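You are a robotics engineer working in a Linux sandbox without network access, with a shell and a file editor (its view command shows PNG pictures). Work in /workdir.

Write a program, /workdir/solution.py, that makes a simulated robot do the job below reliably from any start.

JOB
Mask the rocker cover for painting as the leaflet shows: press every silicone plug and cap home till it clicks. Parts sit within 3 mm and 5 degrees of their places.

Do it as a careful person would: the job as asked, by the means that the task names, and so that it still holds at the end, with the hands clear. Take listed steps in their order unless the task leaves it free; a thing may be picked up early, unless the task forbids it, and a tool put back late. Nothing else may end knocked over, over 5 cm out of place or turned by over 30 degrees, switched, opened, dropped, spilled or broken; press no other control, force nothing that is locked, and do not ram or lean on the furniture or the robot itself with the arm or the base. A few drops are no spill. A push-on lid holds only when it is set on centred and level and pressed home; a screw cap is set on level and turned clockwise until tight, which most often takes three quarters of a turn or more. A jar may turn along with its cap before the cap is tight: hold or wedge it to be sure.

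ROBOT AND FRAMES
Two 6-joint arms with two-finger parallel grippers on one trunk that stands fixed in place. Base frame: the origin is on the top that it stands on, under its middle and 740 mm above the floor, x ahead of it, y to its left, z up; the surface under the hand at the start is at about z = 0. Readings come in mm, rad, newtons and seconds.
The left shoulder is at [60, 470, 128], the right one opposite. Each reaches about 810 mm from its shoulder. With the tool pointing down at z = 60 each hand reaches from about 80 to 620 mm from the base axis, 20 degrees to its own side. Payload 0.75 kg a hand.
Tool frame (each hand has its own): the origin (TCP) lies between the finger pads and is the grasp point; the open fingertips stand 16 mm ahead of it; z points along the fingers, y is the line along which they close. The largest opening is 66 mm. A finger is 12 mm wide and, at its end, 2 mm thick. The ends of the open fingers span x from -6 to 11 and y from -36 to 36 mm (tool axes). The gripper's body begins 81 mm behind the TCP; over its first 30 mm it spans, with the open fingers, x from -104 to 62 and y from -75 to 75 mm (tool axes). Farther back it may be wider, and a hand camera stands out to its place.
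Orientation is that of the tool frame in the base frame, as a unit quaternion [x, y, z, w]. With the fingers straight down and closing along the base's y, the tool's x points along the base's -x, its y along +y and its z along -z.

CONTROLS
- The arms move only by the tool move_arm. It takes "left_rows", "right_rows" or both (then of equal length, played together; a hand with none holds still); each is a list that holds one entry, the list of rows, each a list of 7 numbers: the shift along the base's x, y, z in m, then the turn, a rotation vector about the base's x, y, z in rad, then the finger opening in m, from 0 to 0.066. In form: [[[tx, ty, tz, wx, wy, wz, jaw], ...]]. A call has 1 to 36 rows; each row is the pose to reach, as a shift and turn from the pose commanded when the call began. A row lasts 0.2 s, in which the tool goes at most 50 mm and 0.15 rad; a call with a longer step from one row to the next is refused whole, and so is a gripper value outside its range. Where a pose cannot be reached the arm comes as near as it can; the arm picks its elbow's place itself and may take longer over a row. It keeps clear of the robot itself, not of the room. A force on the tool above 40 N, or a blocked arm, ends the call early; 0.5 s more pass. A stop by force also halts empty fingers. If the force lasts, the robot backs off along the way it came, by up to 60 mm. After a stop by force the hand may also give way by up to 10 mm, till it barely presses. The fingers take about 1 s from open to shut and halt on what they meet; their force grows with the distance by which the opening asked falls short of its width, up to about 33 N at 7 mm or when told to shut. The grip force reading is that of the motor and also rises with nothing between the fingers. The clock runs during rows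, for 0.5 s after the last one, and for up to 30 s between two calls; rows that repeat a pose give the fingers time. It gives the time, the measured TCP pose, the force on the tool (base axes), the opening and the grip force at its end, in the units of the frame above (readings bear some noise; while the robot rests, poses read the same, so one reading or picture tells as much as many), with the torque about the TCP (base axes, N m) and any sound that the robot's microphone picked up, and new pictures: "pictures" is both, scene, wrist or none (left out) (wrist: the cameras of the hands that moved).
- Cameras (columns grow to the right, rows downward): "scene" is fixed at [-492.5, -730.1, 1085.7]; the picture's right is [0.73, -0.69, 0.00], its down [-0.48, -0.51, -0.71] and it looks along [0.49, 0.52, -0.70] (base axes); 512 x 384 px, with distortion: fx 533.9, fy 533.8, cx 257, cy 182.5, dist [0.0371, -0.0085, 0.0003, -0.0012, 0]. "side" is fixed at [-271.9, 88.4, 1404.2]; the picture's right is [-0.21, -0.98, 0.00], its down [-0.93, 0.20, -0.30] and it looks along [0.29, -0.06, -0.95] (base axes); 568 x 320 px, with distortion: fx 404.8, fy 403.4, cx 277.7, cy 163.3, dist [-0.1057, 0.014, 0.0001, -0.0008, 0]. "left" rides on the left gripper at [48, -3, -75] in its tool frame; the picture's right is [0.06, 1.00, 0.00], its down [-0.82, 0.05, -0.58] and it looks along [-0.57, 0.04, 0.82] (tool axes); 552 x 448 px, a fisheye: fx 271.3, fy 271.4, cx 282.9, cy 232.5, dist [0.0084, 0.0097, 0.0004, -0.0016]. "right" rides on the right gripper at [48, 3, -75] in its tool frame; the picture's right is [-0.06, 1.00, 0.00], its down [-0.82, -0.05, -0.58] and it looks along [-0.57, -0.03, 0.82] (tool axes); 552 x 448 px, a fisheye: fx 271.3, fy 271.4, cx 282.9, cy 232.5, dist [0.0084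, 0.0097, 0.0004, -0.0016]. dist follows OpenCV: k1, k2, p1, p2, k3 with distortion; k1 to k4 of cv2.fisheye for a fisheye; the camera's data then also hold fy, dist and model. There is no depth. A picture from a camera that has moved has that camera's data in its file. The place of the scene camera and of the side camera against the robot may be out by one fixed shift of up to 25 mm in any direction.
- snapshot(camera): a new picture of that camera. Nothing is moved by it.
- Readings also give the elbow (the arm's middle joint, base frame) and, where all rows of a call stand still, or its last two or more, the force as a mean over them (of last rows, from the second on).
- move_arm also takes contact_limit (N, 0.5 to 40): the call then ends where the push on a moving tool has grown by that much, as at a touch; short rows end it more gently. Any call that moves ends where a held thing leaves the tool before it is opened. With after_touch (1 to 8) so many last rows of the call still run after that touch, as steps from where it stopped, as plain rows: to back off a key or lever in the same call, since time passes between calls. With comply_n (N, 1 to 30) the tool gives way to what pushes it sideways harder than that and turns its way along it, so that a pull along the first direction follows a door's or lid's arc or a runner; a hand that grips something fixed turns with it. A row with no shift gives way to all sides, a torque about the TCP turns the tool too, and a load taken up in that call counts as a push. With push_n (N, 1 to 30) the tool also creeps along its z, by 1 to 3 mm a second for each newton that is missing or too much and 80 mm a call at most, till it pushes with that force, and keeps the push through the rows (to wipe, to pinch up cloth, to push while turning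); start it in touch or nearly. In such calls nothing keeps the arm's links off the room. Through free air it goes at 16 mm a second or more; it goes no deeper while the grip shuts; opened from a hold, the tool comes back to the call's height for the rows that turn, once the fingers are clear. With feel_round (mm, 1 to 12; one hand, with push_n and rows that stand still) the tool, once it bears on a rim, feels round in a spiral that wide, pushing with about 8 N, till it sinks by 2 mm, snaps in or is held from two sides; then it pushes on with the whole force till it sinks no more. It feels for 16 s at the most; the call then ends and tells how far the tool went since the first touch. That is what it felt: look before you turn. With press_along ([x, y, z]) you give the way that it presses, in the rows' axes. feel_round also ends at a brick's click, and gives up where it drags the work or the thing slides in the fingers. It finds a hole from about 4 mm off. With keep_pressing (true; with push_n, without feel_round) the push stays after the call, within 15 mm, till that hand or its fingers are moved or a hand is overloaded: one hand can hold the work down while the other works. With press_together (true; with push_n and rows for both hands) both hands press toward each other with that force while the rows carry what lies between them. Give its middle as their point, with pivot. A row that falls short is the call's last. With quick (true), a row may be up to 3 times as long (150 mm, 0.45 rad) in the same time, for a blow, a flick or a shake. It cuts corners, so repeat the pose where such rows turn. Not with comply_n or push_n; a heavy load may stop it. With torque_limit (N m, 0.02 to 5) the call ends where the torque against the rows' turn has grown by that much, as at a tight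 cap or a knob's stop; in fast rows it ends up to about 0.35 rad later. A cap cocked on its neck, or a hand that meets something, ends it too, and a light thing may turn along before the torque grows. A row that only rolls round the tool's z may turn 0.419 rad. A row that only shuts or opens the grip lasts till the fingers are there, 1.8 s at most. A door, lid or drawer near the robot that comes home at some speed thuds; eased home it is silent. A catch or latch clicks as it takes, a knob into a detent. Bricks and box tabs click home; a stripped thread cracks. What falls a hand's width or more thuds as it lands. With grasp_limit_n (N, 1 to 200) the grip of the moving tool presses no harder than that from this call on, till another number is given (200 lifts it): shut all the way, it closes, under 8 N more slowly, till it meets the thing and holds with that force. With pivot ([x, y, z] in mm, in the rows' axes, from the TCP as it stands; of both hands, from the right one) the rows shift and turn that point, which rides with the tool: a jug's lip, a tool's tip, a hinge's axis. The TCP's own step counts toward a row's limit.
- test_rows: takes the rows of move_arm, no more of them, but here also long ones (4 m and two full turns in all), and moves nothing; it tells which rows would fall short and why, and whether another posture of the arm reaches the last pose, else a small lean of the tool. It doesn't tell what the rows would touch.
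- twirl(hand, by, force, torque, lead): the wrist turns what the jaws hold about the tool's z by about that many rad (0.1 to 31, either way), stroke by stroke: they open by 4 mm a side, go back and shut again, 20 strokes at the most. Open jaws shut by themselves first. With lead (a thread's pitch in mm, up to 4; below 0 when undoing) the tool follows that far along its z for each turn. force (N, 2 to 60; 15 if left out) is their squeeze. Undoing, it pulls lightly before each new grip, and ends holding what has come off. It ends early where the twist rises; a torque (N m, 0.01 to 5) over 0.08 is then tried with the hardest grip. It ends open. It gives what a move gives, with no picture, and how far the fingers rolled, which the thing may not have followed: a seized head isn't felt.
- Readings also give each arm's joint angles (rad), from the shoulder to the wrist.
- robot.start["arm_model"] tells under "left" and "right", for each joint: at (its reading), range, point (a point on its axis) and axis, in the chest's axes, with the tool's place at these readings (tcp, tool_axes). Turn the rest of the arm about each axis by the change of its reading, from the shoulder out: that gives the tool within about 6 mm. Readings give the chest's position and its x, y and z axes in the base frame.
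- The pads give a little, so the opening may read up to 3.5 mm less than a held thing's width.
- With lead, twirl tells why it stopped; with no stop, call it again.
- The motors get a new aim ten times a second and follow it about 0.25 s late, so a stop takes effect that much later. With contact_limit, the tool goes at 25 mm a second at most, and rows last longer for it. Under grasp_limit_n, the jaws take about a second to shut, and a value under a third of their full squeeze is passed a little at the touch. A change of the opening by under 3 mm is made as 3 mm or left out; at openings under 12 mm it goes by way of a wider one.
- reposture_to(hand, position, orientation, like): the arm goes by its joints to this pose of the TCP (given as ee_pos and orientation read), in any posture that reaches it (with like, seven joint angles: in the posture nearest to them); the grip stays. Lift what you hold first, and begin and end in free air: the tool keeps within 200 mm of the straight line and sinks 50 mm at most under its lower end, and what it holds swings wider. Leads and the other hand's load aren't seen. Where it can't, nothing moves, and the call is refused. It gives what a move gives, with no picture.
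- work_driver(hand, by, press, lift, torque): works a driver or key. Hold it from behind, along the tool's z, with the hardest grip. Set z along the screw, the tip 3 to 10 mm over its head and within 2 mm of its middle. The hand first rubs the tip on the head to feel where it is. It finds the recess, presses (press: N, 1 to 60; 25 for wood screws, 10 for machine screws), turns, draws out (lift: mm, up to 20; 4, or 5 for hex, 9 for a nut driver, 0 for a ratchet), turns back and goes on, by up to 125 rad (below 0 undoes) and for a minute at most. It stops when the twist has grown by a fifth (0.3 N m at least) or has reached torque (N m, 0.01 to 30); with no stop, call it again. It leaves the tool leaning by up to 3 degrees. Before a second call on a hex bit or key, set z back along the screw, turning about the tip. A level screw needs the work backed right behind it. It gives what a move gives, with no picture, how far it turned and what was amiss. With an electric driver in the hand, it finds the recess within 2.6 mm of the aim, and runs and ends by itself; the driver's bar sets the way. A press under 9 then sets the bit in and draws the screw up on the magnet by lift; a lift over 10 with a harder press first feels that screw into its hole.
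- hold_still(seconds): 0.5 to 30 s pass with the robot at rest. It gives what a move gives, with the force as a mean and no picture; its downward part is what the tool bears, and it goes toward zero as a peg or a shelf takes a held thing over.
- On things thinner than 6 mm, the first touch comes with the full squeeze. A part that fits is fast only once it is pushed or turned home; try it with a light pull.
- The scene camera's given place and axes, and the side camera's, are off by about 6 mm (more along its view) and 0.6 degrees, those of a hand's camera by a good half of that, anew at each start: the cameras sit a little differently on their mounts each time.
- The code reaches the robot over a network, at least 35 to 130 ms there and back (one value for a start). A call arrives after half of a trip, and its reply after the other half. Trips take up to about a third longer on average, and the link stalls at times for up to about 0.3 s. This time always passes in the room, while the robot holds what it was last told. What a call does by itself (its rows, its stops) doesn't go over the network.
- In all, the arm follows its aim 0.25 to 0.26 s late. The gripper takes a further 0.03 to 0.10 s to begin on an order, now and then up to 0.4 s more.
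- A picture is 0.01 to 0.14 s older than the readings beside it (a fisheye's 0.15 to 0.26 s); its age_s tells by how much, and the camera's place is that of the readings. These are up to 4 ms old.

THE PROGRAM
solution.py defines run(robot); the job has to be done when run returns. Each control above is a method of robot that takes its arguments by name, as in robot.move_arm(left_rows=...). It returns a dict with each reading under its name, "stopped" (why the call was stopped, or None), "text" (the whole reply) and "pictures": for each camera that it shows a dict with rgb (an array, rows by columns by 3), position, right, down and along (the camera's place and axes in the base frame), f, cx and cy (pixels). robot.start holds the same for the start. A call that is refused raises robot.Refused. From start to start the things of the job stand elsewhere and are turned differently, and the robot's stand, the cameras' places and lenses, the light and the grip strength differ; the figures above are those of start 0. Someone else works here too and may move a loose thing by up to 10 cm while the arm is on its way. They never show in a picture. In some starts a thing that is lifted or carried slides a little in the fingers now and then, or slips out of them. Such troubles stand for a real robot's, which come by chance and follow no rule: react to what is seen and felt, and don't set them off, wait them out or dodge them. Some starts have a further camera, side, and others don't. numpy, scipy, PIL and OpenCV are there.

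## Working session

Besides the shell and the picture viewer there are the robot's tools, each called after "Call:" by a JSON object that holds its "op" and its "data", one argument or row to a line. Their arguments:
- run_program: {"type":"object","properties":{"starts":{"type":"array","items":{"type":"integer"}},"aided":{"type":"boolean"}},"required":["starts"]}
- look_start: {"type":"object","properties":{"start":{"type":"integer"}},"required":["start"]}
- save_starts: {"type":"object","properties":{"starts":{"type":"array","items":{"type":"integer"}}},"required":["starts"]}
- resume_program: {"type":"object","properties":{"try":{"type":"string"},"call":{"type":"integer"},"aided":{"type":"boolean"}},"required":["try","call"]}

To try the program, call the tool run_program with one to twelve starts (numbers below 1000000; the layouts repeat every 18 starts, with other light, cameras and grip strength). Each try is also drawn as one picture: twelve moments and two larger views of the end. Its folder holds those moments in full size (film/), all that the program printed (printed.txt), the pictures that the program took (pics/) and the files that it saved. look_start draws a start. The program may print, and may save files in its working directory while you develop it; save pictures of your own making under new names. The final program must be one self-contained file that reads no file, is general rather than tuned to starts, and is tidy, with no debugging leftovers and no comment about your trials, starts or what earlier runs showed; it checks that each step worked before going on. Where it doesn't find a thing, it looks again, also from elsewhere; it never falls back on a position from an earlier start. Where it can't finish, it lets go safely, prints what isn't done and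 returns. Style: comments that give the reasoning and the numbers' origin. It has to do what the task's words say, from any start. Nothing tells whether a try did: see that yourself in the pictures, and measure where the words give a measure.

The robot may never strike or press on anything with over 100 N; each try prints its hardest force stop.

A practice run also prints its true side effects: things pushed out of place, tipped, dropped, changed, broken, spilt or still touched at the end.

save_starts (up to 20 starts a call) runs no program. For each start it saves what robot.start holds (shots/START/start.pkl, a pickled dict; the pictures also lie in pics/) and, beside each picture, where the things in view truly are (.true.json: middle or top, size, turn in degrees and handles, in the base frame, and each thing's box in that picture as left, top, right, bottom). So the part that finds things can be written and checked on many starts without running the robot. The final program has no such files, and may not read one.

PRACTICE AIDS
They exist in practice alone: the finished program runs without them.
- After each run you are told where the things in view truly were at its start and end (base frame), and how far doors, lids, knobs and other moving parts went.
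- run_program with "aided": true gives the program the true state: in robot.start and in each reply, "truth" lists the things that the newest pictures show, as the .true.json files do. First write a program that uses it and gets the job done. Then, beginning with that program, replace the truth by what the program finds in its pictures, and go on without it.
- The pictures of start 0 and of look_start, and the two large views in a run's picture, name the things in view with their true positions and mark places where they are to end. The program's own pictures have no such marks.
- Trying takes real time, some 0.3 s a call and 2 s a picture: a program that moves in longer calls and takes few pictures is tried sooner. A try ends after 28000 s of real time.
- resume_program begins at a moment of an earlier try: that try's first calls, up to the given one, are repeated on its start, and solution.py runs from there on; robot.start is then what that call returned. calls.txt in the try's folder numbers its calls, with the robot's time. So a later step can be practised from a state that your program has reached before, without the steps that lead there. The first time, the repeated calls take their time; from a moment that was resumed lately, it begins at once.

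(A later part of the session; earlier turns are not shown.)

```bash
cd /workdir; sed -n 38,148p src/l_job.py
```

```text
    def at_hand(self, kind):
        """The loose parts of a kind, without those that have defeated every try."""
        return [part for part in self.loose if part.kind is kind and part.failures < 6]

    # -- finding parts again ------------------------------------------------
    def look_round(self, around, radius, count):
        arm = self.nearest_arm(around)
        self.park(self.other(arm))
        cells = np.r_[around[:2], 15.0] + np.concatenate([circle((0, 0, 0), r * radius, 10) for r in (0.15, 0.5, 0.85)])
        cells[:, 2] += np.minimum(Terrain(self.cover.solids()).height(cells), DECK[2])
        views = self.survey(arm, cells, count, 130 + 0.4 * radius, 200 + 0.4 * radius)
        LOG_BOARDS(self, views)
        self.take_stock(views, around, radius)

    def search(self, kind):
        """Looks for a part of this kind: where one went missing, and then all over the bench."""
        spots = [(x, y, 0) for x in (-70, 110) for y in (-390, -210, 0, 210, 390)] + [(260, -330, 0), (260, 330, 0)]
        last = self.missed_at.get(kind, self.boards[kind.cap].p)
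        for spot in [last, *sorted(np.array(spots, float), key=lambda spot: np.linalg.norm(spot - last))]:
            LOG_NOTE("search", spot)
            try:
                self.look_round(spot, 140, 5)
            except Trouble:
                self.rise(self.nearest_arm(spot))
            if self.at_hand(kind):
                return
        raise Defeat(f"no {kind.name} is to be found")

    def look_into(self, cap):
        """Tells a cap's open end from its closed one, by a close look at either."""
        arm = self.nearest_arm(cap.centre)
        self.park(self.other(arm))
        terrain, screens = self.terrain(arm), self.terrain(arm, [part for part in self.loose if part is not cap])
        th, eyes, shown = viewpoints(arm, terrain, cap.centre[None], 105, 170, self.random)
        facing = unit(eyes - cap.centre) @ cap.axis
        free = np.where(facing > 0, *(in_sight(screens, eyes, cap.at(h)[None])[:, 0] for h in (cap.kind.length, 0)))
        merit = 3 * np.abs(facing) * free * shown[:, 0] * 120 / np.linalg.norm(eyes - cap.centre, axis=1)
        view = self.look(arm, th, merit, terrain)
        seen = fit_part(cap, [view], 5.0, (2.0, 0.1))
        is_open = end_in_view(seen, view) if seen.support > 0.5 else None
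        if is_open is None:
            self.give_over(arm, cap, arm.th)
        else:
            cap.end_seen = True
            if is_open == (cap.axis @ (view.p - cap.centre) > 0):
                cap.axis = -cap.axis

    def give_over(self, arm, part, th):
        """A part was not as expected: has another look, and will try another posture."""
        LOG_NOTE("give over")
        part.failures += 1
        arm.setbacks.append(th)
        self.rise(arm)
        self.look_round(part.centre, 120, 4)

    # -- taking a part ------------------------------------------------------
    def plans(self, arm, part, tables):
        """For each place, this arm's best way to get the part there."""
        room = self.room(arm, without=part)
        cost, R, p, jaw, slant = grasps(arm, part, room)
        # Laying it down and taking it again costs as much as three tight spots.
        detour = 3 + 2 * part.relaid + 3 * resting_leans(part.kind, part.axis @ R).min(1)
        for xy, table in tables.items():
            onward = {taker: table[taker].min() + HANDOVER * (taker is not arm) for taker in self.arms}
            taker = min(onward, key=onward.get)
            direct, indirect = cost_at(slant, table[arm]), detour + onward[taker]
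            total = cost + np.minimum(direct, indirect) + part.failures
            for k in np.argsort(total)[:8]:
                if total[k] < 50 and way_up(arm, room.cluttered, R[k], p[k]) is not None:
                    yield Plan(total[k], arm, part, xy, None if direct[k] < indirect[k] else taker, R[k], p[k], jaw[k])
                    break

    def choose(self, kind):
        """Shares the places out among the parts, so that the hard places get the handy
        parts, and begins with the easiest pair, which makes room for the others.
        A part that has been left on the cover comes first."""
        parts, places = self.at_hand(kind), self.open_places(kind)
        rooms = {arm: self.room(arm) for arm in self.arms}
        tables = {xy: {arm: seating_costs(arm, kind, self.home_of(kind, xy), rooms[arm]) for arm in self.arms} for xy in places}
        costs, best = np.full((len(parts), len(places)), 99.0), {}
        for (i, part), arm in itertools.product(enumerate(parts), self.arms):
            if np.linalg.norm(part.centre - arm.calibration.shoulder()) < REACH:
                for plan in self.plans(arm, part, tables):
                    pair = i, places.index(plan.place)
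                    if plan.cost < costs[pair]:
                        costs[pair], best[pair] = plan.cost, plan
        LOG_COSTS(costs)
        pairs = ([pair for pair in best if parts[pair[0]].centre[2] > DECK[2]]
                 or [pair for pair in zip(*linear_sum_assignment(costs)) if pair in best])
        return best[min(pairs, key=lambda pair: costs[pair])] if pairs else None

    def pick(self, plan):
        arm, part = plan.arm, plan.part
        self.park(self.other(arm))
        terrain = self.terrain(arm)
        way = way_up(arm, terrain, plan.R, plan.p)
        if way is None:
            return self.give_over(arm, part, arm.calibration.angles(plan.R, plan.p))
        arm.jaw_aim = JAW_OPEN
        self.travel(arm, way[-1], terrain, picture=True)
        # This view counts as exact: the part is wanted where this arm, errors and all, finds it.
        view = self.view(arm)
        view.covariance = np.zeros((6, 6))
        seen = fit_part(part, [view], 5.0, (1.5, 0.07))
        others = [other for other in [*self.loose, *self.filled.values()] if other is not part]
        intruding = strangers(view, others + [seen], part.centre, 60)
        LOG_PICK(plan, view, seen, intruding)
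        LOG_BOARDS(self, [view])
        if seen.support < 0.45 or np.linalg.norm(seen.centre - part.centre) > 5 or intruding > 60 * (1 + part.failures):
            return self.give_over(arm, part, way[0])
        swing = about(2, np.cross(part.axis, seen.axis)[2])
```

```bash
cd /workdir; cat src/e_arm.py src/f_world.py
```

```text
# ---------------------------------------------------------------------------
# Moving an arm
# ---------------------------------------------------------------------------
# How hard each joint pulls toward its aim, N m per rad, measured by pressing on the bench.
STIFFNESS = np.array([115.0, 170.0, 350.0, 25.0, 57.0, 10.0])
JAW_OPEN = 66.0
# Limits of the squeeze in N.  The full one flattens a hollow cap so that its pin won't go in.
GENTLE_GRIP, FULL_GRIP = 6, 200
PAD = np.array([2.0, 0.0, 13.0])       # the point between the pads' ends at which parts are held
FINGERTIP = np.array([6.0, 0.0, 17.5])     # the lowest edge of the shut fingers when they lean a little


class Arm:
    """Moves one arm along paths of joint readings.  Every move leads each joint by
    its friction and ends by taking that lead back, so that the arm stops where it
    should, doesn't creep, and needs no record of what it was told before."""

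    def __init__(self, robot, side):
        self.robot, self.side = robot, side
        self.linkage = Linkage(robot.start["arm_model"][side], robot.start["chest position"])
        self.calibration = Calibration(self.linkage)
        self.clicked = False       # whether a part has been heard to snap home
        self.jaw_aim = JAW_OPEN
        self.wall_y = np.inf       # where the room's side wall is, if this arm can reach it
        self.gains = 1.0           # its camera's white balance
        self.setbacks = []         # postures in which something went wrong
        self.read(robot.start)

    def read(self, reply):
        self.reply = reply
        self.th = np.array(reply[f"{self.side}_joint angles"])[JOINTS] * self.linkage.sign
        self.jaw = reply[f"{self.side}_grip_width"]
        self.clicked |= "snap" in reply["text"]
        if f"{self.side} upper arm leant" in reply["text"]:
            self.wall_y -= 5

    def holding(self):
        return self.jaw_aim == 0 and self.jaw > 4 and "left the tool" not in (self.reply.get("stopped") or "")

    def pose(self):
        return self.calibration.tool(self.th)

    def band(self, th):
        """How far (rad) friction keeps each joint behind its aim, whichever way it turns.
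        Measured by swinging the joints to and fro; the shoulder's grows with the weight it bears."""
        return np.hypot([1.2, 10.5, 4.5, 2.3, 2.7, 0.8], [0, 1.7, 0, 0, 0, 0] * self.linkage.weight_torque(th)) / 1000

    def strides(self, path):
        """The length of each step in mm, a turn counting as 300 mm a radian."""
        R, p = self.linkage.pose(path)
        return np.maximum(np.linalg.norm(np.diff(p, axis=0), axis=1), 300 * np.linalg.norm(turn_between(R[1:], R[:-1]), axis=1))

    def cut_up(self, path, step):
        """Points along the path, at most `step` apart."""
        fine = np.concatenate([np.linspace(a, b, 12, endpoint=False) for a, b in zip(path, path[1:])] + [path[-1:]])
        way = np.r_[0, np.cumsum(self.strides(fine) + 1e-6)]
        at = np.linspace(0, way[-1], int(way[-1] / step) + 2)
        return np.stack([np.interp(at, way, joint) for joint in fine.T], 1)

    def rows(self, aims, origin):
        (R0, p0), (R, p) = self.linkage.pose(origin), self.linkage.pose(np.array(aims))
        rows = np.c_[(p - p0) / 1000, turn_between(R, R0), np.full(len(p), self.jaw_aim / 1000)]
        return {f"{self.side}_rows": [rows.tolist()]}

    def can_reach(self, path):
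        return "every row is in reach" in self.robot.test_rows(**self.rows(path, self.th))["text"]

    def play(self, aims, origin=None, picture=False, **options):
        """Sends joint aims as rows, 20 to a call so that no call turns by over 180 degrees."""
        origin = self.th if origin is None else origin
        aims = np.vstack([origin, aims])
        long = np.flatnonzero(self.strides(aims) > 40)       # a row may go 50 mm and 0.15 rad
        aims = np.insert(aims, long + 1, (aims[long] + aims[long + 1]) / 2, 0)[1:]
        for k in range(0, len(aims), 20):
            chunk = aims[k:k + 20]
            if picture and k + 20 >= len(aims):
                options["pictures"] = "wrist"
            try:
                self.read(self.robot.move_arm(**self.rows(chunk, origin), **options))
            except self.robot.Refused as refusal:
                raise Trouble(f"a move was refused: {refusal}")
            if self.reply["stopped"] or "out of reach" in self.reply["text"]:
                return False
            origin = chunk[-1]
        return True

    def move(self, path, step=30.0, hold=2, picture=False):
        path = self.cut_up(np.vstack([self.th, path]), step)
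        aims = path[1:] + self.band(path[1:]) * np.clip(np.diff(path, axis=0) * len(path) / 1.5e-3, -1, 1)
        if not self.play([*aims, *[aims[-1]] * hold, path[-1]], picture=picture):
            if "left the tool" not in (self.reply["stopped"] or ""):
                self.setbacks.append(path[-1])
            raise Trouble(f"the {self.side} arm was held up: {self.reply['stopped'] or 'out of reach'}")

    def line(self, R, p):
        """Postures along the straight way to a pose."""
        R0, p0 = self.pose()
        t = np.linspace(0, 1, int(np.linalg.norm(p - p0) / 10) + 2)[1:, None]
        path = self.calibration.angles(turn(t * turn_between(R, R0)) @ R0, p0 + t * (p - p0))
        if not np.isfinite(path).all():
            raise Trouble(f"the {self.side} arm cannot reach")
        return path

    def miss(self, R, p, point=PAD):
        """How far a point of the tool is from where it would be in that pose."""
        R0, p0 = self.pose()
        return p + R @ point - p0 - R0 @ point

    def reach(self, R, p, point=PAD, tolerance=0.8, step=8.0):
        """Goes straight to a pose and corrects the miss, which is about a millimetre a move.
        A small sideways miss is taken out by the wrist, which has the least friction.
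        Returns False if something under the hand keeps it from getting there."""
        self.move(self.line(R, p), step)
        short = 0
        for _ in range(4):
            miss = self.miss(R, p, point)
            LOG_MISS(self, R, p, point)
            short = short + 1 if miss[2] < -3 else 0
            if short == 2:
                return False
            if np.linalg.norm(miss[:2]) > 2 or abs(miss[2]) > 2 * tolerance + 0.5:
                self.move(self.line(R, p))
            elif np.linalg.norm(miss[:2]) > tolerance:
                jac = self.linkage.jacobian(self.th, point)[:, 3:]
                swing = np.linalg.lstsq(np.r_[jac[:2], 30 * jac[3:]], np.r_[miss[:2], 0, 0, 0], rcond=None)[0]
                self.move([self.th + np.r_[0, 0, 0, swing]])
            else:
                break
        return True

    def grip(self, opening, force=FULL_GRIP):
        self.jaw_aim = min(opening, JAW_OPEN)
        self.play([self.th] * 2, grasp_limit_n=force)

    def press(self, R, p, point, forces):
        """Goes down to this pose and pushes with each of the forces (N, on top of what friction
        lets pass) till a click is heard.  Returns False if the fingers slid on past the pose.
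        The joints are springs, so each is led by the torque that a straight push asks of it;
        aiming the tool lower instead would skew the push and drag the cover."""
        path = self.cut_up(np.vstack([self.th, self.line(R, p)]), 2.5)
        aims = path[1:] + self.band(path[1:]) * np.clip((path[-1] - path[0]) / 1.5e-3, -1, 1)
        lead = -self.linkage.jacobian(path[-1], point)[2] / 1000 / STIFFNESS
        going, aim = self.play(aims), aims[-1]
        LOG_PRESS(self, 0, R, p, point)
        for force in forces:
            if self.clicked or not going or self.miss(R, p, point)[2] > 3:
                break
            ramp = np.linspace(aim, aims[-1] + force * lead, 4)[[1, 2, 3, 3, 3]]
            going, aim = self.play(ramp, aim), ramp[-1]
            LOG_PRESS(self, force, R, p, point)
        borne = going and self.miss(R, p, point)[2] < 3
        if going:
            self.play(np.linspace(aim, self.th, 5)[1:], aim)
        return borne
# ---------------------------------------------------------------------------
# Room to move.  The cover and the boards slide at a few newtons, too little for
# a force stop, so every motion is checked against a map beforehand.
# ---------------------------------------------------------------------------
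# The hand behind the fingers as boxes in the tool frame, from side pictures and from
# the data sheet: camera (two), finger rail, bracket opposite the camera (two), wrist.
HAND_BOXES = (((20, -13, -98), (53, 13, -72)), ((20, -13, -98), (63, 13, -82)),
              ((-16, -76, -104), (16, 76, -75)),
              ((-106, -24, -140), (-20, 24, -97)), ((-85, -22, -97), (-60, 22, -87)),
              ((-35, -28, -225), (25, 28, -104)))
# A finger's cross-sections: z, then from x to x and from y to y (outward from its tip).
FINGER_SECTIONS = np.array([[17.5, -3.5, 7.5, 0, 2.2], [-35, -22, 18, 5, 25],
                            [-48, -27, 28, 6.5, 27], [-75, -22, 20, 6.5, 30]])
ARM_RADIUS = 30.0


def box_surface(low, high, spacing):
    axes = [np.linspace(a, b, int(np.ceil((b - a) / spacing)) + 1) for a, b in zip(low, high)]
    grid = np.stack(np.meshgrid(*axes), -1).reshape(-1, 3)
    return grid[((grid == low) | (grid == high)).any(1)]


def finger_surface():
    """Points on one finger, dense at its tip, where the obstacles are small."""
    points = []
    for z in (17.5, 15, 12, 8, 3, -3, -10, -18, -26, -35, -48, -62):
        x0, x1, y0, y1 = (np.interp(-z, -FINGER_SECTIONS[:, 0], c) for c in FINGER_SECTIONS.T[1:])
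        ring = box_surface((x0, y0, z), (x1, y1, z), 2.8 + 0.15 * (17.5 - z))
        points.append(ring[np.isin(ring[:, 0], (x0, x1)) | np.isin(ring[:, 1], (y0, y1))])
    return np.concatenate(points)


HAND_POINTS = np.concatenate([box_surface(low, high, 15) for low, high in HAND_BOXES])
FINGER_POINTS = finger_surface()


class Terrain:
    """The height of whatever stands on the bench, on a grid of 1 mm.  What is clear
    on such a map is also clear all the way up, so the hands come and go from above."""
    CORNER, CELLS = np.array([-480, -700]), np.array([1000, 1400])

    def __init__(self, solids):
        height = np.zeros(self.CELLS[::-1], np.float32)
        for points in sorted(solids, key=lambda s: s[:, 2].max()):
            outline = cv2.convexHull(np.round(points[:, :2] - self.CORNER).astype(np.int32))
            cv2.fillConvexPoly(height, outline, float(points[:, 2].max()))
        self.maps = {0: height}

    def height(self, points, margin=0):
        """The greatest height within `margin` mm of each point."""
        if margin not in self.maps:
            radius = min(margin, 4)
            disc = cv2.getStructuringElement(cv2.MORPH_ELLIPSE, (2 * radius + 1,) * 2)
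            self.maps[margin] = cv2.dilate(self.maps[0], disc, iterations=margin // radius)
        cells = np.clip((points[..., :2] - self.CORNER + 0.5).astype(int), 0, self.CELLS - 1)
        return self.maps[margin][cells[..., 1], cells[..., 0]]

    def gap(self, points, margin):
        return (points[..., 2] - self.height(points, margin)).min(-1)

    def finger_gap(self, R, p, jaw, margin):
        return self.gap(placed(np.concatenate(both_fingers(FINGER_POINTS, jaw), -2), R, p), margin)

    def hand_gap(self, R, p):
        return self.gap(placed(HAND_POINTS, R, p), 12)

    def forearm_gap(self, arm, th):
        R, p = arm.calibration.tool(th)
        wrist, t = p - R[..., 2] * arm.linkage.hand, np.linspace(0, 1, 8)[:, None]
        return self.gap(arm.calibration.elbow(th)[..., None, :] * t + wrist[..., None, :] * (1 - t), 44) - ARM_RADIUS

    def travel_gap(self, arm, th):
        """Room under the whole arm beyond what a quick move needs: it strays by up
        to 15 mm, and a held part stands out up to 30 mm from the fingertips."""
        R, p = arm.calibration.tool(th)
        hand = np.concatenate([HAND_POINTS[::4], *both_fingers(FINGER_POINTS[::8], JAW_OPEN)])
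        tips = placed(np.array([[x, y, 16.0] for x in (-8, 12) for y in (-25, 0, 25)]), R, p)
        return np.minimum.reduce([self.gap(placed(hand, R, p), 28) - 15, self.gap(tips, 28) - 45,
                                  self.forearm_gap(arm, th) - 15, own_gap(arm, th, hand) - 3])


def own_gap(arm, th, points):
    """Room between points of the hand and the arm's own foot and upper arm, as the robot reckons
    it when it cuts a move short.  test_rows shows that it takes the foot for a drum of radius 121 mm
    and height 86 mm, with flats 107 mm to either side, and keeps 75 mm from the upper arm's axis."""
    points = placed(points, *arm.linkage.pose(th)) - arm.linkage.shoulder
    x, y, z = np.moveaxis(points, -1, 0)
    drum = np.maximum.reduce([np.hypot(x, y) - 121, np.abs(y) - 107, z + arm.linkage.shoulder[2] - 86])
    upper = (about(2, th[..., 0]) @ about(1, th[..., 1]))[..., None, :, 2]
    along = np.maximum(0, (points * upper).sum(-1, keepdims=True))
    return np.minimum(drum, np.linalg.norm(points - along * upper, axis=-1) - 75).min(-1)


def arm_solids(arm, th):
    """The hand and the links of an arm that is in the other's way."""
    R, p = arm.calibration.tool(th)
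    fingers = np.concatenate(both_fingers(FINGER_POINTS, JAW_OPEN))
    solids = [placed(points, R, p) for points in [fingers] + [corners(*box) for box in HAND_BOXES]]
    joints = (p - R[:, 2] * arm.linkage.hand, arm.calibration.elbow(th), arm.calibration.shoulder())
    for a, b in zip(joints, joints[1:]):
        solids.append(np.r_[circle(a, ARM_RADIUS), circle(b, ARM_RADIUS)] + ARM_RADIUS * UP)
    return solids


def strain(arm, th):
    """How awkward postures are: 0 for easy ones, infinite for those that won't do.
    Near a straight wrist or elbow, small errors of the aim swing the joints widely.
    The robot keeps its first joint within 1.34 rad of straight ahead on the inner side.
    An arm that folds up leans back, and its elbow must keep 25 mm from the side wall,
    on which a switch or a clipboard hangs at that height."""
    limits = arm.linkage.limits
    room = np.minimum(th - limits[:, 0], limits[:, 1] - th).min(-1) - 0.08
    wrist, elbow = th[..., 4] - 0.22, th[..., 2] - 0.5
    inward = 4 * (1.315 + np.sign(arm.linkage.shoulder[1]) * th[..., 0])
    wall = (arm.wall_y - 25 - arm.calibration.elbow_side(th)) / 25
    margins = (room, wrist, elbow, inward, wall)
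    with np.errstate(invalid="ignore"):
        cost = sum(np.maximum(0, 1 - margin / 0.35) ** 2 for margin in margins)
        cost = cost + sum(2.5 * np.exp(-((th - setback) ** 2).sum(-1) / 0.35 ** 2) for setback in arm.setbacks)
        return np.where(np.minimum.reduce(margins) > 0, cost, np.inf)


def way_up(arm, terrain, R, p):
    """Joint angles from this pose straight up to where the arm may travel, or None."""
    th = arm.calibration.angles(R, p + np.arange(0, 200, 10.0)[:, None] * UP)
    reached = np.logical_and.accumulate(np.isfinite(strain(arm, th)))
    free = np.flatnonzero(terrain.travel_gap(arm, th[reached]) > 2) if reached[0] else []
    return th[:free[0] + 1] if len(free) else None


def route(arm, terrain, start, goal):
    """A clear path between two postures, straight in the joints or by way of a third."""
    t = np.linspace(0, 1, 20)[1:-1, None]
    least = min(0, terrain.travel_gap(arm, np.array([start, goal])).min() - 3)
    random = np.random.default_rng(0)
    for spread in (0, 0.1, 0.2, 0.3, 0.5, 0.5, 0.7):
        noise = random.normal(0, spread, (60 if spread else 1, 6)) * [1, 1, 1, 0.7, 1, 1.5]
        vias = (start + goal) / 2 + noise - [0, spread, 0, 0, 0, 0]      # leaning back lifts the hand
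        vias = vias[np.isfinite(strain(arm, vias))][:, None]
        if len(vias):
            paths = np.concatenate([start + t * (vias - start), vias, vias + t * (goal - vias)], 1)
            paths = paths[np.isfinite(strain(arm, paths[:, 3 + int(12 * spread):])).all(1)]     # it may begin strained
            clear = paths[terrain.travel_gap(arm, paths).min(1) >= least]
            if len(clear):
                length = np.linalg.norm(np.diff(arm.linkage.pose(clear)[1], axis=1), axis=-1).sum(1)
                return np.array([clear[length.argmin(), len(t)], goal])
    return None
```

```bash
cd /workdir; cat src/j_grip.py src/a_base.py src/i_look.py
```

```text
# ---------------------------------------------------------------------------
# Choosing how to take a part, and how to stand over a place.  A part is pinched
# across its top end.  Its slant in the fingers is also the hand's lean when it is
# seated, so a lying part is taken with a lean one way and seated with one the other.
# ---------------------------------------------------------------------------
LEANS = np.radians(np.arange(-45, 61, 5.0))        # beyond these the hand meets the bench
HEADINGS = np.radians(np.arange(0, 360, 8.0))
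LET_GO = 8.0                                       # mm by which the jaws open beyond a part
REACH = 720.0                                      # from the shoulder to the bench, with the hand leaning
HANDOVER = 2.0                                     # the cost of laying a part down for the other arm


@dataclass
class Room:
    """Two maps: of what must not be touched, and of that together with the loose parts."""
    firm: Terrain
    cluttered: Terrain

    def awkwardness(self, arm, R, p, narrow, wide):
        """The cost of tool poses in which the jaws go between two openings: about 1 for each
        thing that is tight, more if a loose part gets nudged, infinite for one that won't do."""
        th = arm.calibration.angles(R, p)
        cost = strain(arm, th) + 0.3 * strain(arm, arm.calibration.angles(R, p + 60 * UP))
        cost += 2 * np.nan_to_num(np.maximum(0, (1.35 - th[:, 2]) / 0.5)) ** 2      # stretched, it is less exact
        narrow, wide = np.broadcast_arrays(narrow, wide, cost)[:2]
        ok = np.flatnonzero(np.isfinite(cost))
        hand = np.minimum(self.cluttered.hand_gap(R[ok], p[ok]), self.cluttered.forearm_gap(arm, th[ok]))
        cost[ok] += np.where(hand > 4, np.maximum(0, 1.4 - hand / 10), np.inf)
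        ok = np.flatnonzero(np.isfinite(cost))
        R, p, narrow, wide = R[ok], p[ok], narrow[ok], wide[ok]
        firm = np.minimum(self.firm.finger_gap(R, p, wide, 1), self.firm.finger_gap(R, p, narrow, 0))
        tight, nudge = (np.clip(-self.cluttered.finger_gap(R, p, wide, margin), 0, 8) / 8 for margin in (3, 1))
        own = np.minimum.reduce([own_gap(arm, th[ok], points)
                                 for points in (HAND_POINTS[::3], *both_fingers(FINGER_POINTS[::5], wide))])
        cost[ok] += np.where((firm > 0) & (own > 0), 0.7 * tight + 4 * np.sqrt(nudge) + np.maximum(0, 1 - own / 6), np.inf)
        return cost


def pinches(part, daring):
    """Ways to shut the fingers on a part: the line of closing, the point between the pads,
    the width to be spanned, a cost, and whether it can be seated from that hold.  A `daring` of 1
    gives less sure ones, for a part that lies against a board's edge or among holders,
    and one of 2 also tips the hand sideways, for a part close by the arm's foot."""
    kind, axis = part.kind, part.axis
    level = unit(np.cross(UP, axis) + [1e-9, 0, 0])
    around = circle((0, 0, 0), 1.0, 12 if daring == 1 else 24)[:, :2] @ np.array([level, np.cross(axis, level)])
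    around = around[np.abs(around[:, 2]) < (0.55 if daring == 2 else 0.2)]
    depths, offsets = (((6, 9), (0,)), ((5, 9, 13, 17), (-2, 0, 2)), ((5, 9, 14), (-1.5, 1.5)))[daring]
    for y, depth, offset in itertools.product(around, depths, offsets):
        radius = np.interp(depth - 6, (0, kind.length), (kind.r_top, kind.r_tip))
        cost = 0.02 * depth + 0.2 * abs(offset) + abs(y[2])
        yield y, part.at(kind.length - depth) + offset * y, 2 * radius, cost, depth < 10
    if daring and abs(axis[2]) < 0.3:        # end to end, or across its diagonal
        slopes, offsets = ((-0.25, 0.25), (-3, 3)) if daring == 2 else ((0,), (-2.5, 0, 2.5))
        for yaw, sign, slope, offset in itertools.product((-0.4, -0.2, 0, 0.2, 0.4), (-1, 1), slopes, offsets):
            y = unit(sign * about(2, yaw) @ np.cross(level, UP) + slope * UP)
            middle = np.r_[part.centre[:2], min(part.at(0)[2], part.at(kind.length)[2]) + 1] + offset * np.cross(y, UP)
            yield y, middle, np.ptp(part.outline() @ y), 0.3 + abs(yaw) + abs(slope) + 0.1 * abs(offset), False


def grasps(arm, part, room, daring=0):
    """Ways to take a part: their costs, tool poses and openings, and the part's slant
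    in the fingers, which is NaN if it can only be laid down again from that hold."""
    y, centre, width, cost, seatable = (np.repeat(column, 2 * len(LEANS), 0) for column in zip(*pinches(part, daring)))
    clear = np.resize(np.repeat((4.5, 2.5), len(LEANS)), len(y))      # room beside the part, each side
    x = unit(np.cross(y, UP))
    R = np.stack([x, y, np.cross(x, y)], -1) @ hand_axes(0.0, np.resize(LEANS, len(y)))
    p, jaw = centre - R @ PAD, np.minimum(width + 2 * clear, JAW_OPEN)
    # Where the fingertips would meet the ground, they take the part higher up.
    lift = np.maximum(0, 0.6 - np.minimum(room.firm.finger_gap(R, p, jaw, 1), room.firm.finger_gap(R, p, width - 4, 0)))
    upward = np.cross(x, y)
    p = p + upward * (lift / upward[:, 2])[:, None]
    ok = ((centre[:, None] - placed(FINGER_POINTS, R, p)) * upward[:, None]).sum(-1).max(1) > 2.0
    cost = cost + daring + 0.2 * lift + 0.2 * (4.5 - clear)
    cost[~ok] = np.inf
    cost[ok] += room.awkwardness(arm, R[ok], p[ok], width[ok] - 4, jaw[ok])
    slant = np.where(seatable, np.arctan2(-R[..., 0] @ part.axis, -R[..., 2] @ part.axis), np.nan)
    found = cost, R, p, jaw, slant
    if daring == 2 or cost.min() < 1.5 + 2 * daring:
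        return found
    return [np.concatenate(pair) for pair in zip(found, grasps(arm, part, room, daring + 1))]


def hold_of(part, R, p):
    """The part in the frame of the tool."""
    return part.moved(R.T, -R.T @ p)


def seatings(arm, hold, home, room):
    """Costs and tool poses, for all headings, that put a held part's tip at `home`, upright."""
    x = unit(np.cross([0, 1, 0], hold.axis))
    upright = np.array([x, np.cross(hold.axis, x), hold.axis])
    R = about(2, HEADINGS) @ upright
    p = home - R @ hold.at(0)
    return room.awkwardness(arm, R, p, 2 * hold.kind.r_top - 4, 2 * hold.kind.r_top + LET_GO), R, p


def seating_costs(arm, kind, home, room):
    """For each of the LEANS as slant, the cost of the best heading.  Upright pushes are the
    stiffest, and a tip on the camera's side of the fingers is best seen."""
    costs = []
    for slant in LEANS:
        axis = np.array([-np.sin(slant), 0, -np.cos(slant)])
        hold = Part(kind, PAD - (kind.length / 2 - 7) * axis, axis)
        best = np.sort(seatings(arm, hold, home, room)[0])[:4]
        costs.append(np.minimum(best, best[0] + 1.5).mean() + 0.8 * (slant - 0.3) ** 2)
    return np.minimum(costs, 99)


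def cost_at(slant, costs):
    return np.nan_to_num(np.interp(slant, LEANS, costs, left=99, right=99), nan=99)


def resting_leans(kind, axes):
    """For parts held with these axes (tool frame): how far from lying at rest each would
    be (rad) at each lean that the bench allows.  A plug lies with its wide end higher."""
    rise = np.arcsin(np.clip(axes @ hand_axes(0.0, LEANS[1:-1])[:, 2].T, -1, 1))
    return np.abs(rise - np.arctan2(kind.r_top - kind.r_tip, kind.length))


def layings(arm, taker, hold, room, random):
    """Costs and tool poses that lay a held part on a bare spot of the bench within the taker's reach."""
    spots = random.uniform((-190, -430, 0), (260, 430, 0), (30000, 3))
    for reacher in (arm, taker):
        spots = spots[np.linalg.norm(spots - reacher.calibration.shoulder(), axis=1) < REACH - 100]
    spots = spots[room.cluttered.height(spots, 40) == 0][:1200]
    off_rest = resting_leans(hold.kind, hold.axis)
    lean = random.choice(np.flatnonzero(off_rest < off_rest.min() + 0.1), len(spots))
    R = hand_axes(random.choice(HEADINGS, len(spots)), LEANS[1:-1][lean])
    p = spots - R @ hold.centre
    p[:, 2] -= placed(np.r_[hold.outline(), FINGER_POINTS], R, p)[..., 2].min(1) - 1.0
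    width = np.ptp(hold.outline()[:, 1])
    return room.awkwardness(arm, R, p, width - 4, width + LET_GO) + 3 * off_rest[lean], R, p


def watch_postures(watcher, terrain, screens, R, p, target, holder_eye, random):
    """Postures in which the other hand's camera sees a part that is held in the pose (R, p),
    and their merits.  It should look across the line of sight of the holder's own camera."""
    th, eyes, shown = viewpoints(watcher, terrain, target[None], 130, 290, random)
    rays, distance = unit(eyes - target), np.linalg.norm(eyes - target, axis=1)
    hand = placed(np.concatenate([HAND_POINTS, *both_fingers(FINGER_POINTS, 20.0)]), R, p) - target
    along = rays @ hand.T
    aside = np.sqrt(np.maximum((hand ** 2).sum(1) - along ** 2, 0)) + 99 * (along < 25)
    free = np.clip(aside.min(1) / 30, 0, 1) * shown[:, 0] * in_sight(screens, eyes, target[None])[:, 0]
    crosswise = np.abs(np.cross(unit(rays * [1, 1, 0]), unit((holder_eye - target) * [1, 1, 0]))[:, 2])
    # From 20 to 45 degrees up, both a part's tilt and the rims of the bores show well.
    elevation = 1 - 2 * np.maximum(0, np.abs(rays[:, 2] - 0.52) - 0.17)
    return th, 3 * free * (0.45 + 0.55 * crosswise) * elevation * (180 / np.maximum(distance, 180))
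import itertools
from dataclasses import dataclass, replace
from functools import cached_property

import cv2
import numpy as np
from scipy.linalg import block_diag
from scipy.optimize import linear_sum_assignment
from scipy.spatial import cKDTree
from scipy.spatial.transform import Rotation

# ---------------------------------------------------------------------------
# The things of the job.  Lengths are in mm.  All places are given in the
# cover's frame: origin under its middle on the bench, x away from the robot,
# y to the left (toward the filler neck), z up.  The sizes were measured in
# calibrated close pictures.
# ---------------------------------------------------------------------------
UP = np.array([0.0, 0.0, 1.0])


@dataclass(frozen=True, eq=False)
class Kind:
    """A sort of part, and the places on the cover that take it."""
    name: str
    cap: bool          # a cap goes over a pin, a plug into a bore
    length: float
    r_tip: float       # radius of the end that goes first
    r_top: float       # radius of the end that is pressed on
    chamfer: float     # of that top end
    hue: tuple         # range of its hue in degrees, and its least saturation
    tint: tuple        # weights of R, G, B that set its colour off from the bench
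    r_fit: float       # radius of the bore or of the pin
    r_boss: float      # radius of the boss round the bore, or of the pad under the pin
    z_boss: float      # height of that boss or pad
    z_mouth: float     # height at which part and place meet: the bore's rim, the pin's end
    z_home: float      # height of the part's tip once it is home
    places: tuple


YELLOW = Kind("yellow filler plug", False, 31.6, 13.6, 18.5, 0.9, (41, 68, 0.47), (0.3, 0.8, -1.5),
              16.0, 20.5, 55.5, 55.5, 44.0, ((-44, 120),))
RED = Kind("red well plug", False, 31.6, 9.5, 14.4, 0.9, (-20, 12, 0.40), (1.0, -1.6, 0.2),
           12.0, 16.5, 55.3, 55.3, 44.0, ((0, 80), (0, 0), (0, -80)))
BLUE = Kind("blue thread plug", False, 29.5, 3.5, 7.7, 1.2, (205, 240, 0.33), (-1.0, -0.3, 1.1),
            5.4, 10.0, 54.4, 54.4, 44.0, ((0, -132), (-48, -120), (-48, -40), (-48, 40)))
ORANGE = Kind("orange stub cap", True, 26.0, 9.1, 9.1, 2.3, (14, 40, 0.55), (1.2, -0.4, -1.6),
              5.55, 10.1, 46.4, 67.0, 47.0, ((48, -85), (48, -130)))
GREEN = Kind("green stud cap", True, 23.4, 5.9, 5.9, 1.8, (85, 155, 0.25), (-1.1, 1.5, -0.4),
             2.75, 7.1, 46.4, 64.0, 47.0, ((50, 122), (4, 134), (48, 45), (48, -35)))
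KINDS = (YELLOW, RED, BLUE, ORANGE, GREEN)      # the order of the leaflet's steps 2 to 6
PLACES = [(kind, xy) for kind in KINDS for xy in kind.places]
FLANGE = np.array([86.0, 170.0, 4.5])           # half width, half length, height
DECK = np.array([73.0, 157.0, 46.0])            # the same of the cover's raised body


# ---------------------------------------------------------------------------
# Small geometry
# ---------------------------------------------------------------------------
def unit(v):
    return v / (np.linalg.norm(v, axis=-1, keepdims=True) + 1e-12)


def turn(rotvec):
    return Rotation.from_rotvec(rotvec).as_matrix()


def turn_between(R_to, R_from):
    """Rotation vector, in the outer frame, that takes R_from to R_to."""
    return Rotation.from_matrix(R_to @ np.swapaxes(R_from, -1, -2)).as_rotvec()


def about(axis, angle):
    """Rotations by the given angles about the x (0), y (1) or z (2) axis."""
    c, s = np.cos(angle), np.sin(angle)
    i, j = (axis + 1) % 3, (axis + 2) % 3
    R = np.zeros(np.shape(angle) + (3, 3))
    R[..., axis, axis] = 1
    R[..., i, i] = R[..., j, j] = c
    R[..., j, i], R[..., i, j] = s, -s
    return R


def apply(R, v):
    return np.einsum("...ij,...j->...i", R, v)


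def across(axis):
    """Two unit vectors square to the axis and to each other."""
    u = unit(np.cross(axis, np.eye(3)[np.argmin(np.abs(axis))]))
    return u, np.cross(axis, u)


def corners(low, high):
    return np.array(list(itertools.product(*zip(low, high))), float)


def circle(centre, radius, count=16):
    a = np.arange(count) * 2 * np.pi / count
    return np.asarray(centre, float) + radius * np.c_[np.cos(a), np.sin(a), 0 * a]


def placed(points, R, p):
    """Points given in a moving frame, for one pose of it or for each of many."""
    return points @ np.swapaxes(R, -1, -2) + p[..., None, :]


def hand_axes(heading, lean):
    """Tool axes of a hand whose camera looks toward `heading`.  With no lean the
    fingers point straight down; a positive lean swings them toward the heading,
    which lowers the camera, and a negative one lowers the bracket opposite."""
    return about(2, heading) @ about(1, np.pi - lean)


def gauss_newton(residual, x, steps, delta=1e-4):
    """Least squares.  `residual` gives (values, their robust scales); a value
    beyond its scale counts ever less.  Returns x and its information matrix."""
    x = np.array(x, float)
    for _ in range(steps):
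        r, scale = residual(x)
        jac = np.stack([(residual(x + e)[0] - r) / delta for e in np.eye(len(x)) * delta], 1)
        w = 1 / (1 + (r / scale) ** 2)
        info = jac.T @ (jac * w[:, None])
        x -= np.linalg.solve(info + 1e-9 * np.eye(len(x)), jac.T @ (w * r))
    return x, info


def with_prior(values, scale, prior):
    """Joins measured residuals and prior ones, which are never discounted."""
    return (np.r_[values, prior],
            np.r_[np.broadcast_to(scale, len(values)), np.full(len(prior), np.inf)])


# ---------------------------------------------------------------------------
# Choosing where to look from
# ---------------------------------------------------------------------------
def in_sight(terrain, eyes, targets):
    """For each eye and target, whether the line between them clears what stands about."""
    rays = unit(eyes[..., None, :] - targets)
    points = targets[:, None] + rays[..., None, :] * np.array([8, 15, 25, 40, 60, 85, 120.0])[:, None]
    return terrain.gap(points, 0) > 0


def viewpoints(arm, terrain, targets, nearest, farthest, random):
    """Clear postures in which the hand's camera faces the targets.  Returns them,
    the camera's places, and which targets each has in the part of the picture that
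    the open fingers leave free: a band before their tips, and the gap between them."""
    n = 3000
    R = hand_axes(random.uniform(-np.pi, np.pi, n), random.uniform(-0.7, 1.1, n))
    ray = unit(np.c_[-np.tan(random.uniform(0.05, 0.6, n)), random.uniform(-0.25, 0.25, n), np.ones(n)])
    eyes = targets[random.integers(len(targets), size=n)] - apply(R, ray) * random.uniform(nearest, farthest, (n, 1))
    th = arm.calibration.angles(R, eyes - R @ arm.calibration.mount[1])
    good = np.flatnonzero(strain(arm, th) < 0.6)
    good = good[terrain.travel_gap(arm, th[good]) > 0]
    local = unit(targets - eyes[good, None]) @ R[good]
    bearing, aside = np.arctan2(-local[..., 0], local[..., 2]), np.abs(local[..., 1])
    return th[good], eyes[good], (bearing > -0.1) & np.where(bearing < 0.38, aside < 0.62, (bearing < 0.9) & (aside < 0.24))


def sight_information(eyes, targets, shown):
    """What a picture tells about each target's place: much across the line of sight
    and nothing along it, falling with the square of the distance (1 at 200 mm)."""
    rays = eyes[..., None, :] - targets
    weight = shown * 200.0 ** 2 / (rays ** 2).sum(-1)
    rays = unit(rays)
    return weight[..., None, None] * (np.eye(3) - rays[..., :, None] * rays[..., None, :])


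def steep_enough(eyes, targets):
    """From under 35 degrees, parts hide one another; the worth of a view rises up to 55."""
    return np.clip((unit(eyes[..., None, :] - targets)[..., 2] - 0.55) / 0.27, 0, 1)
```

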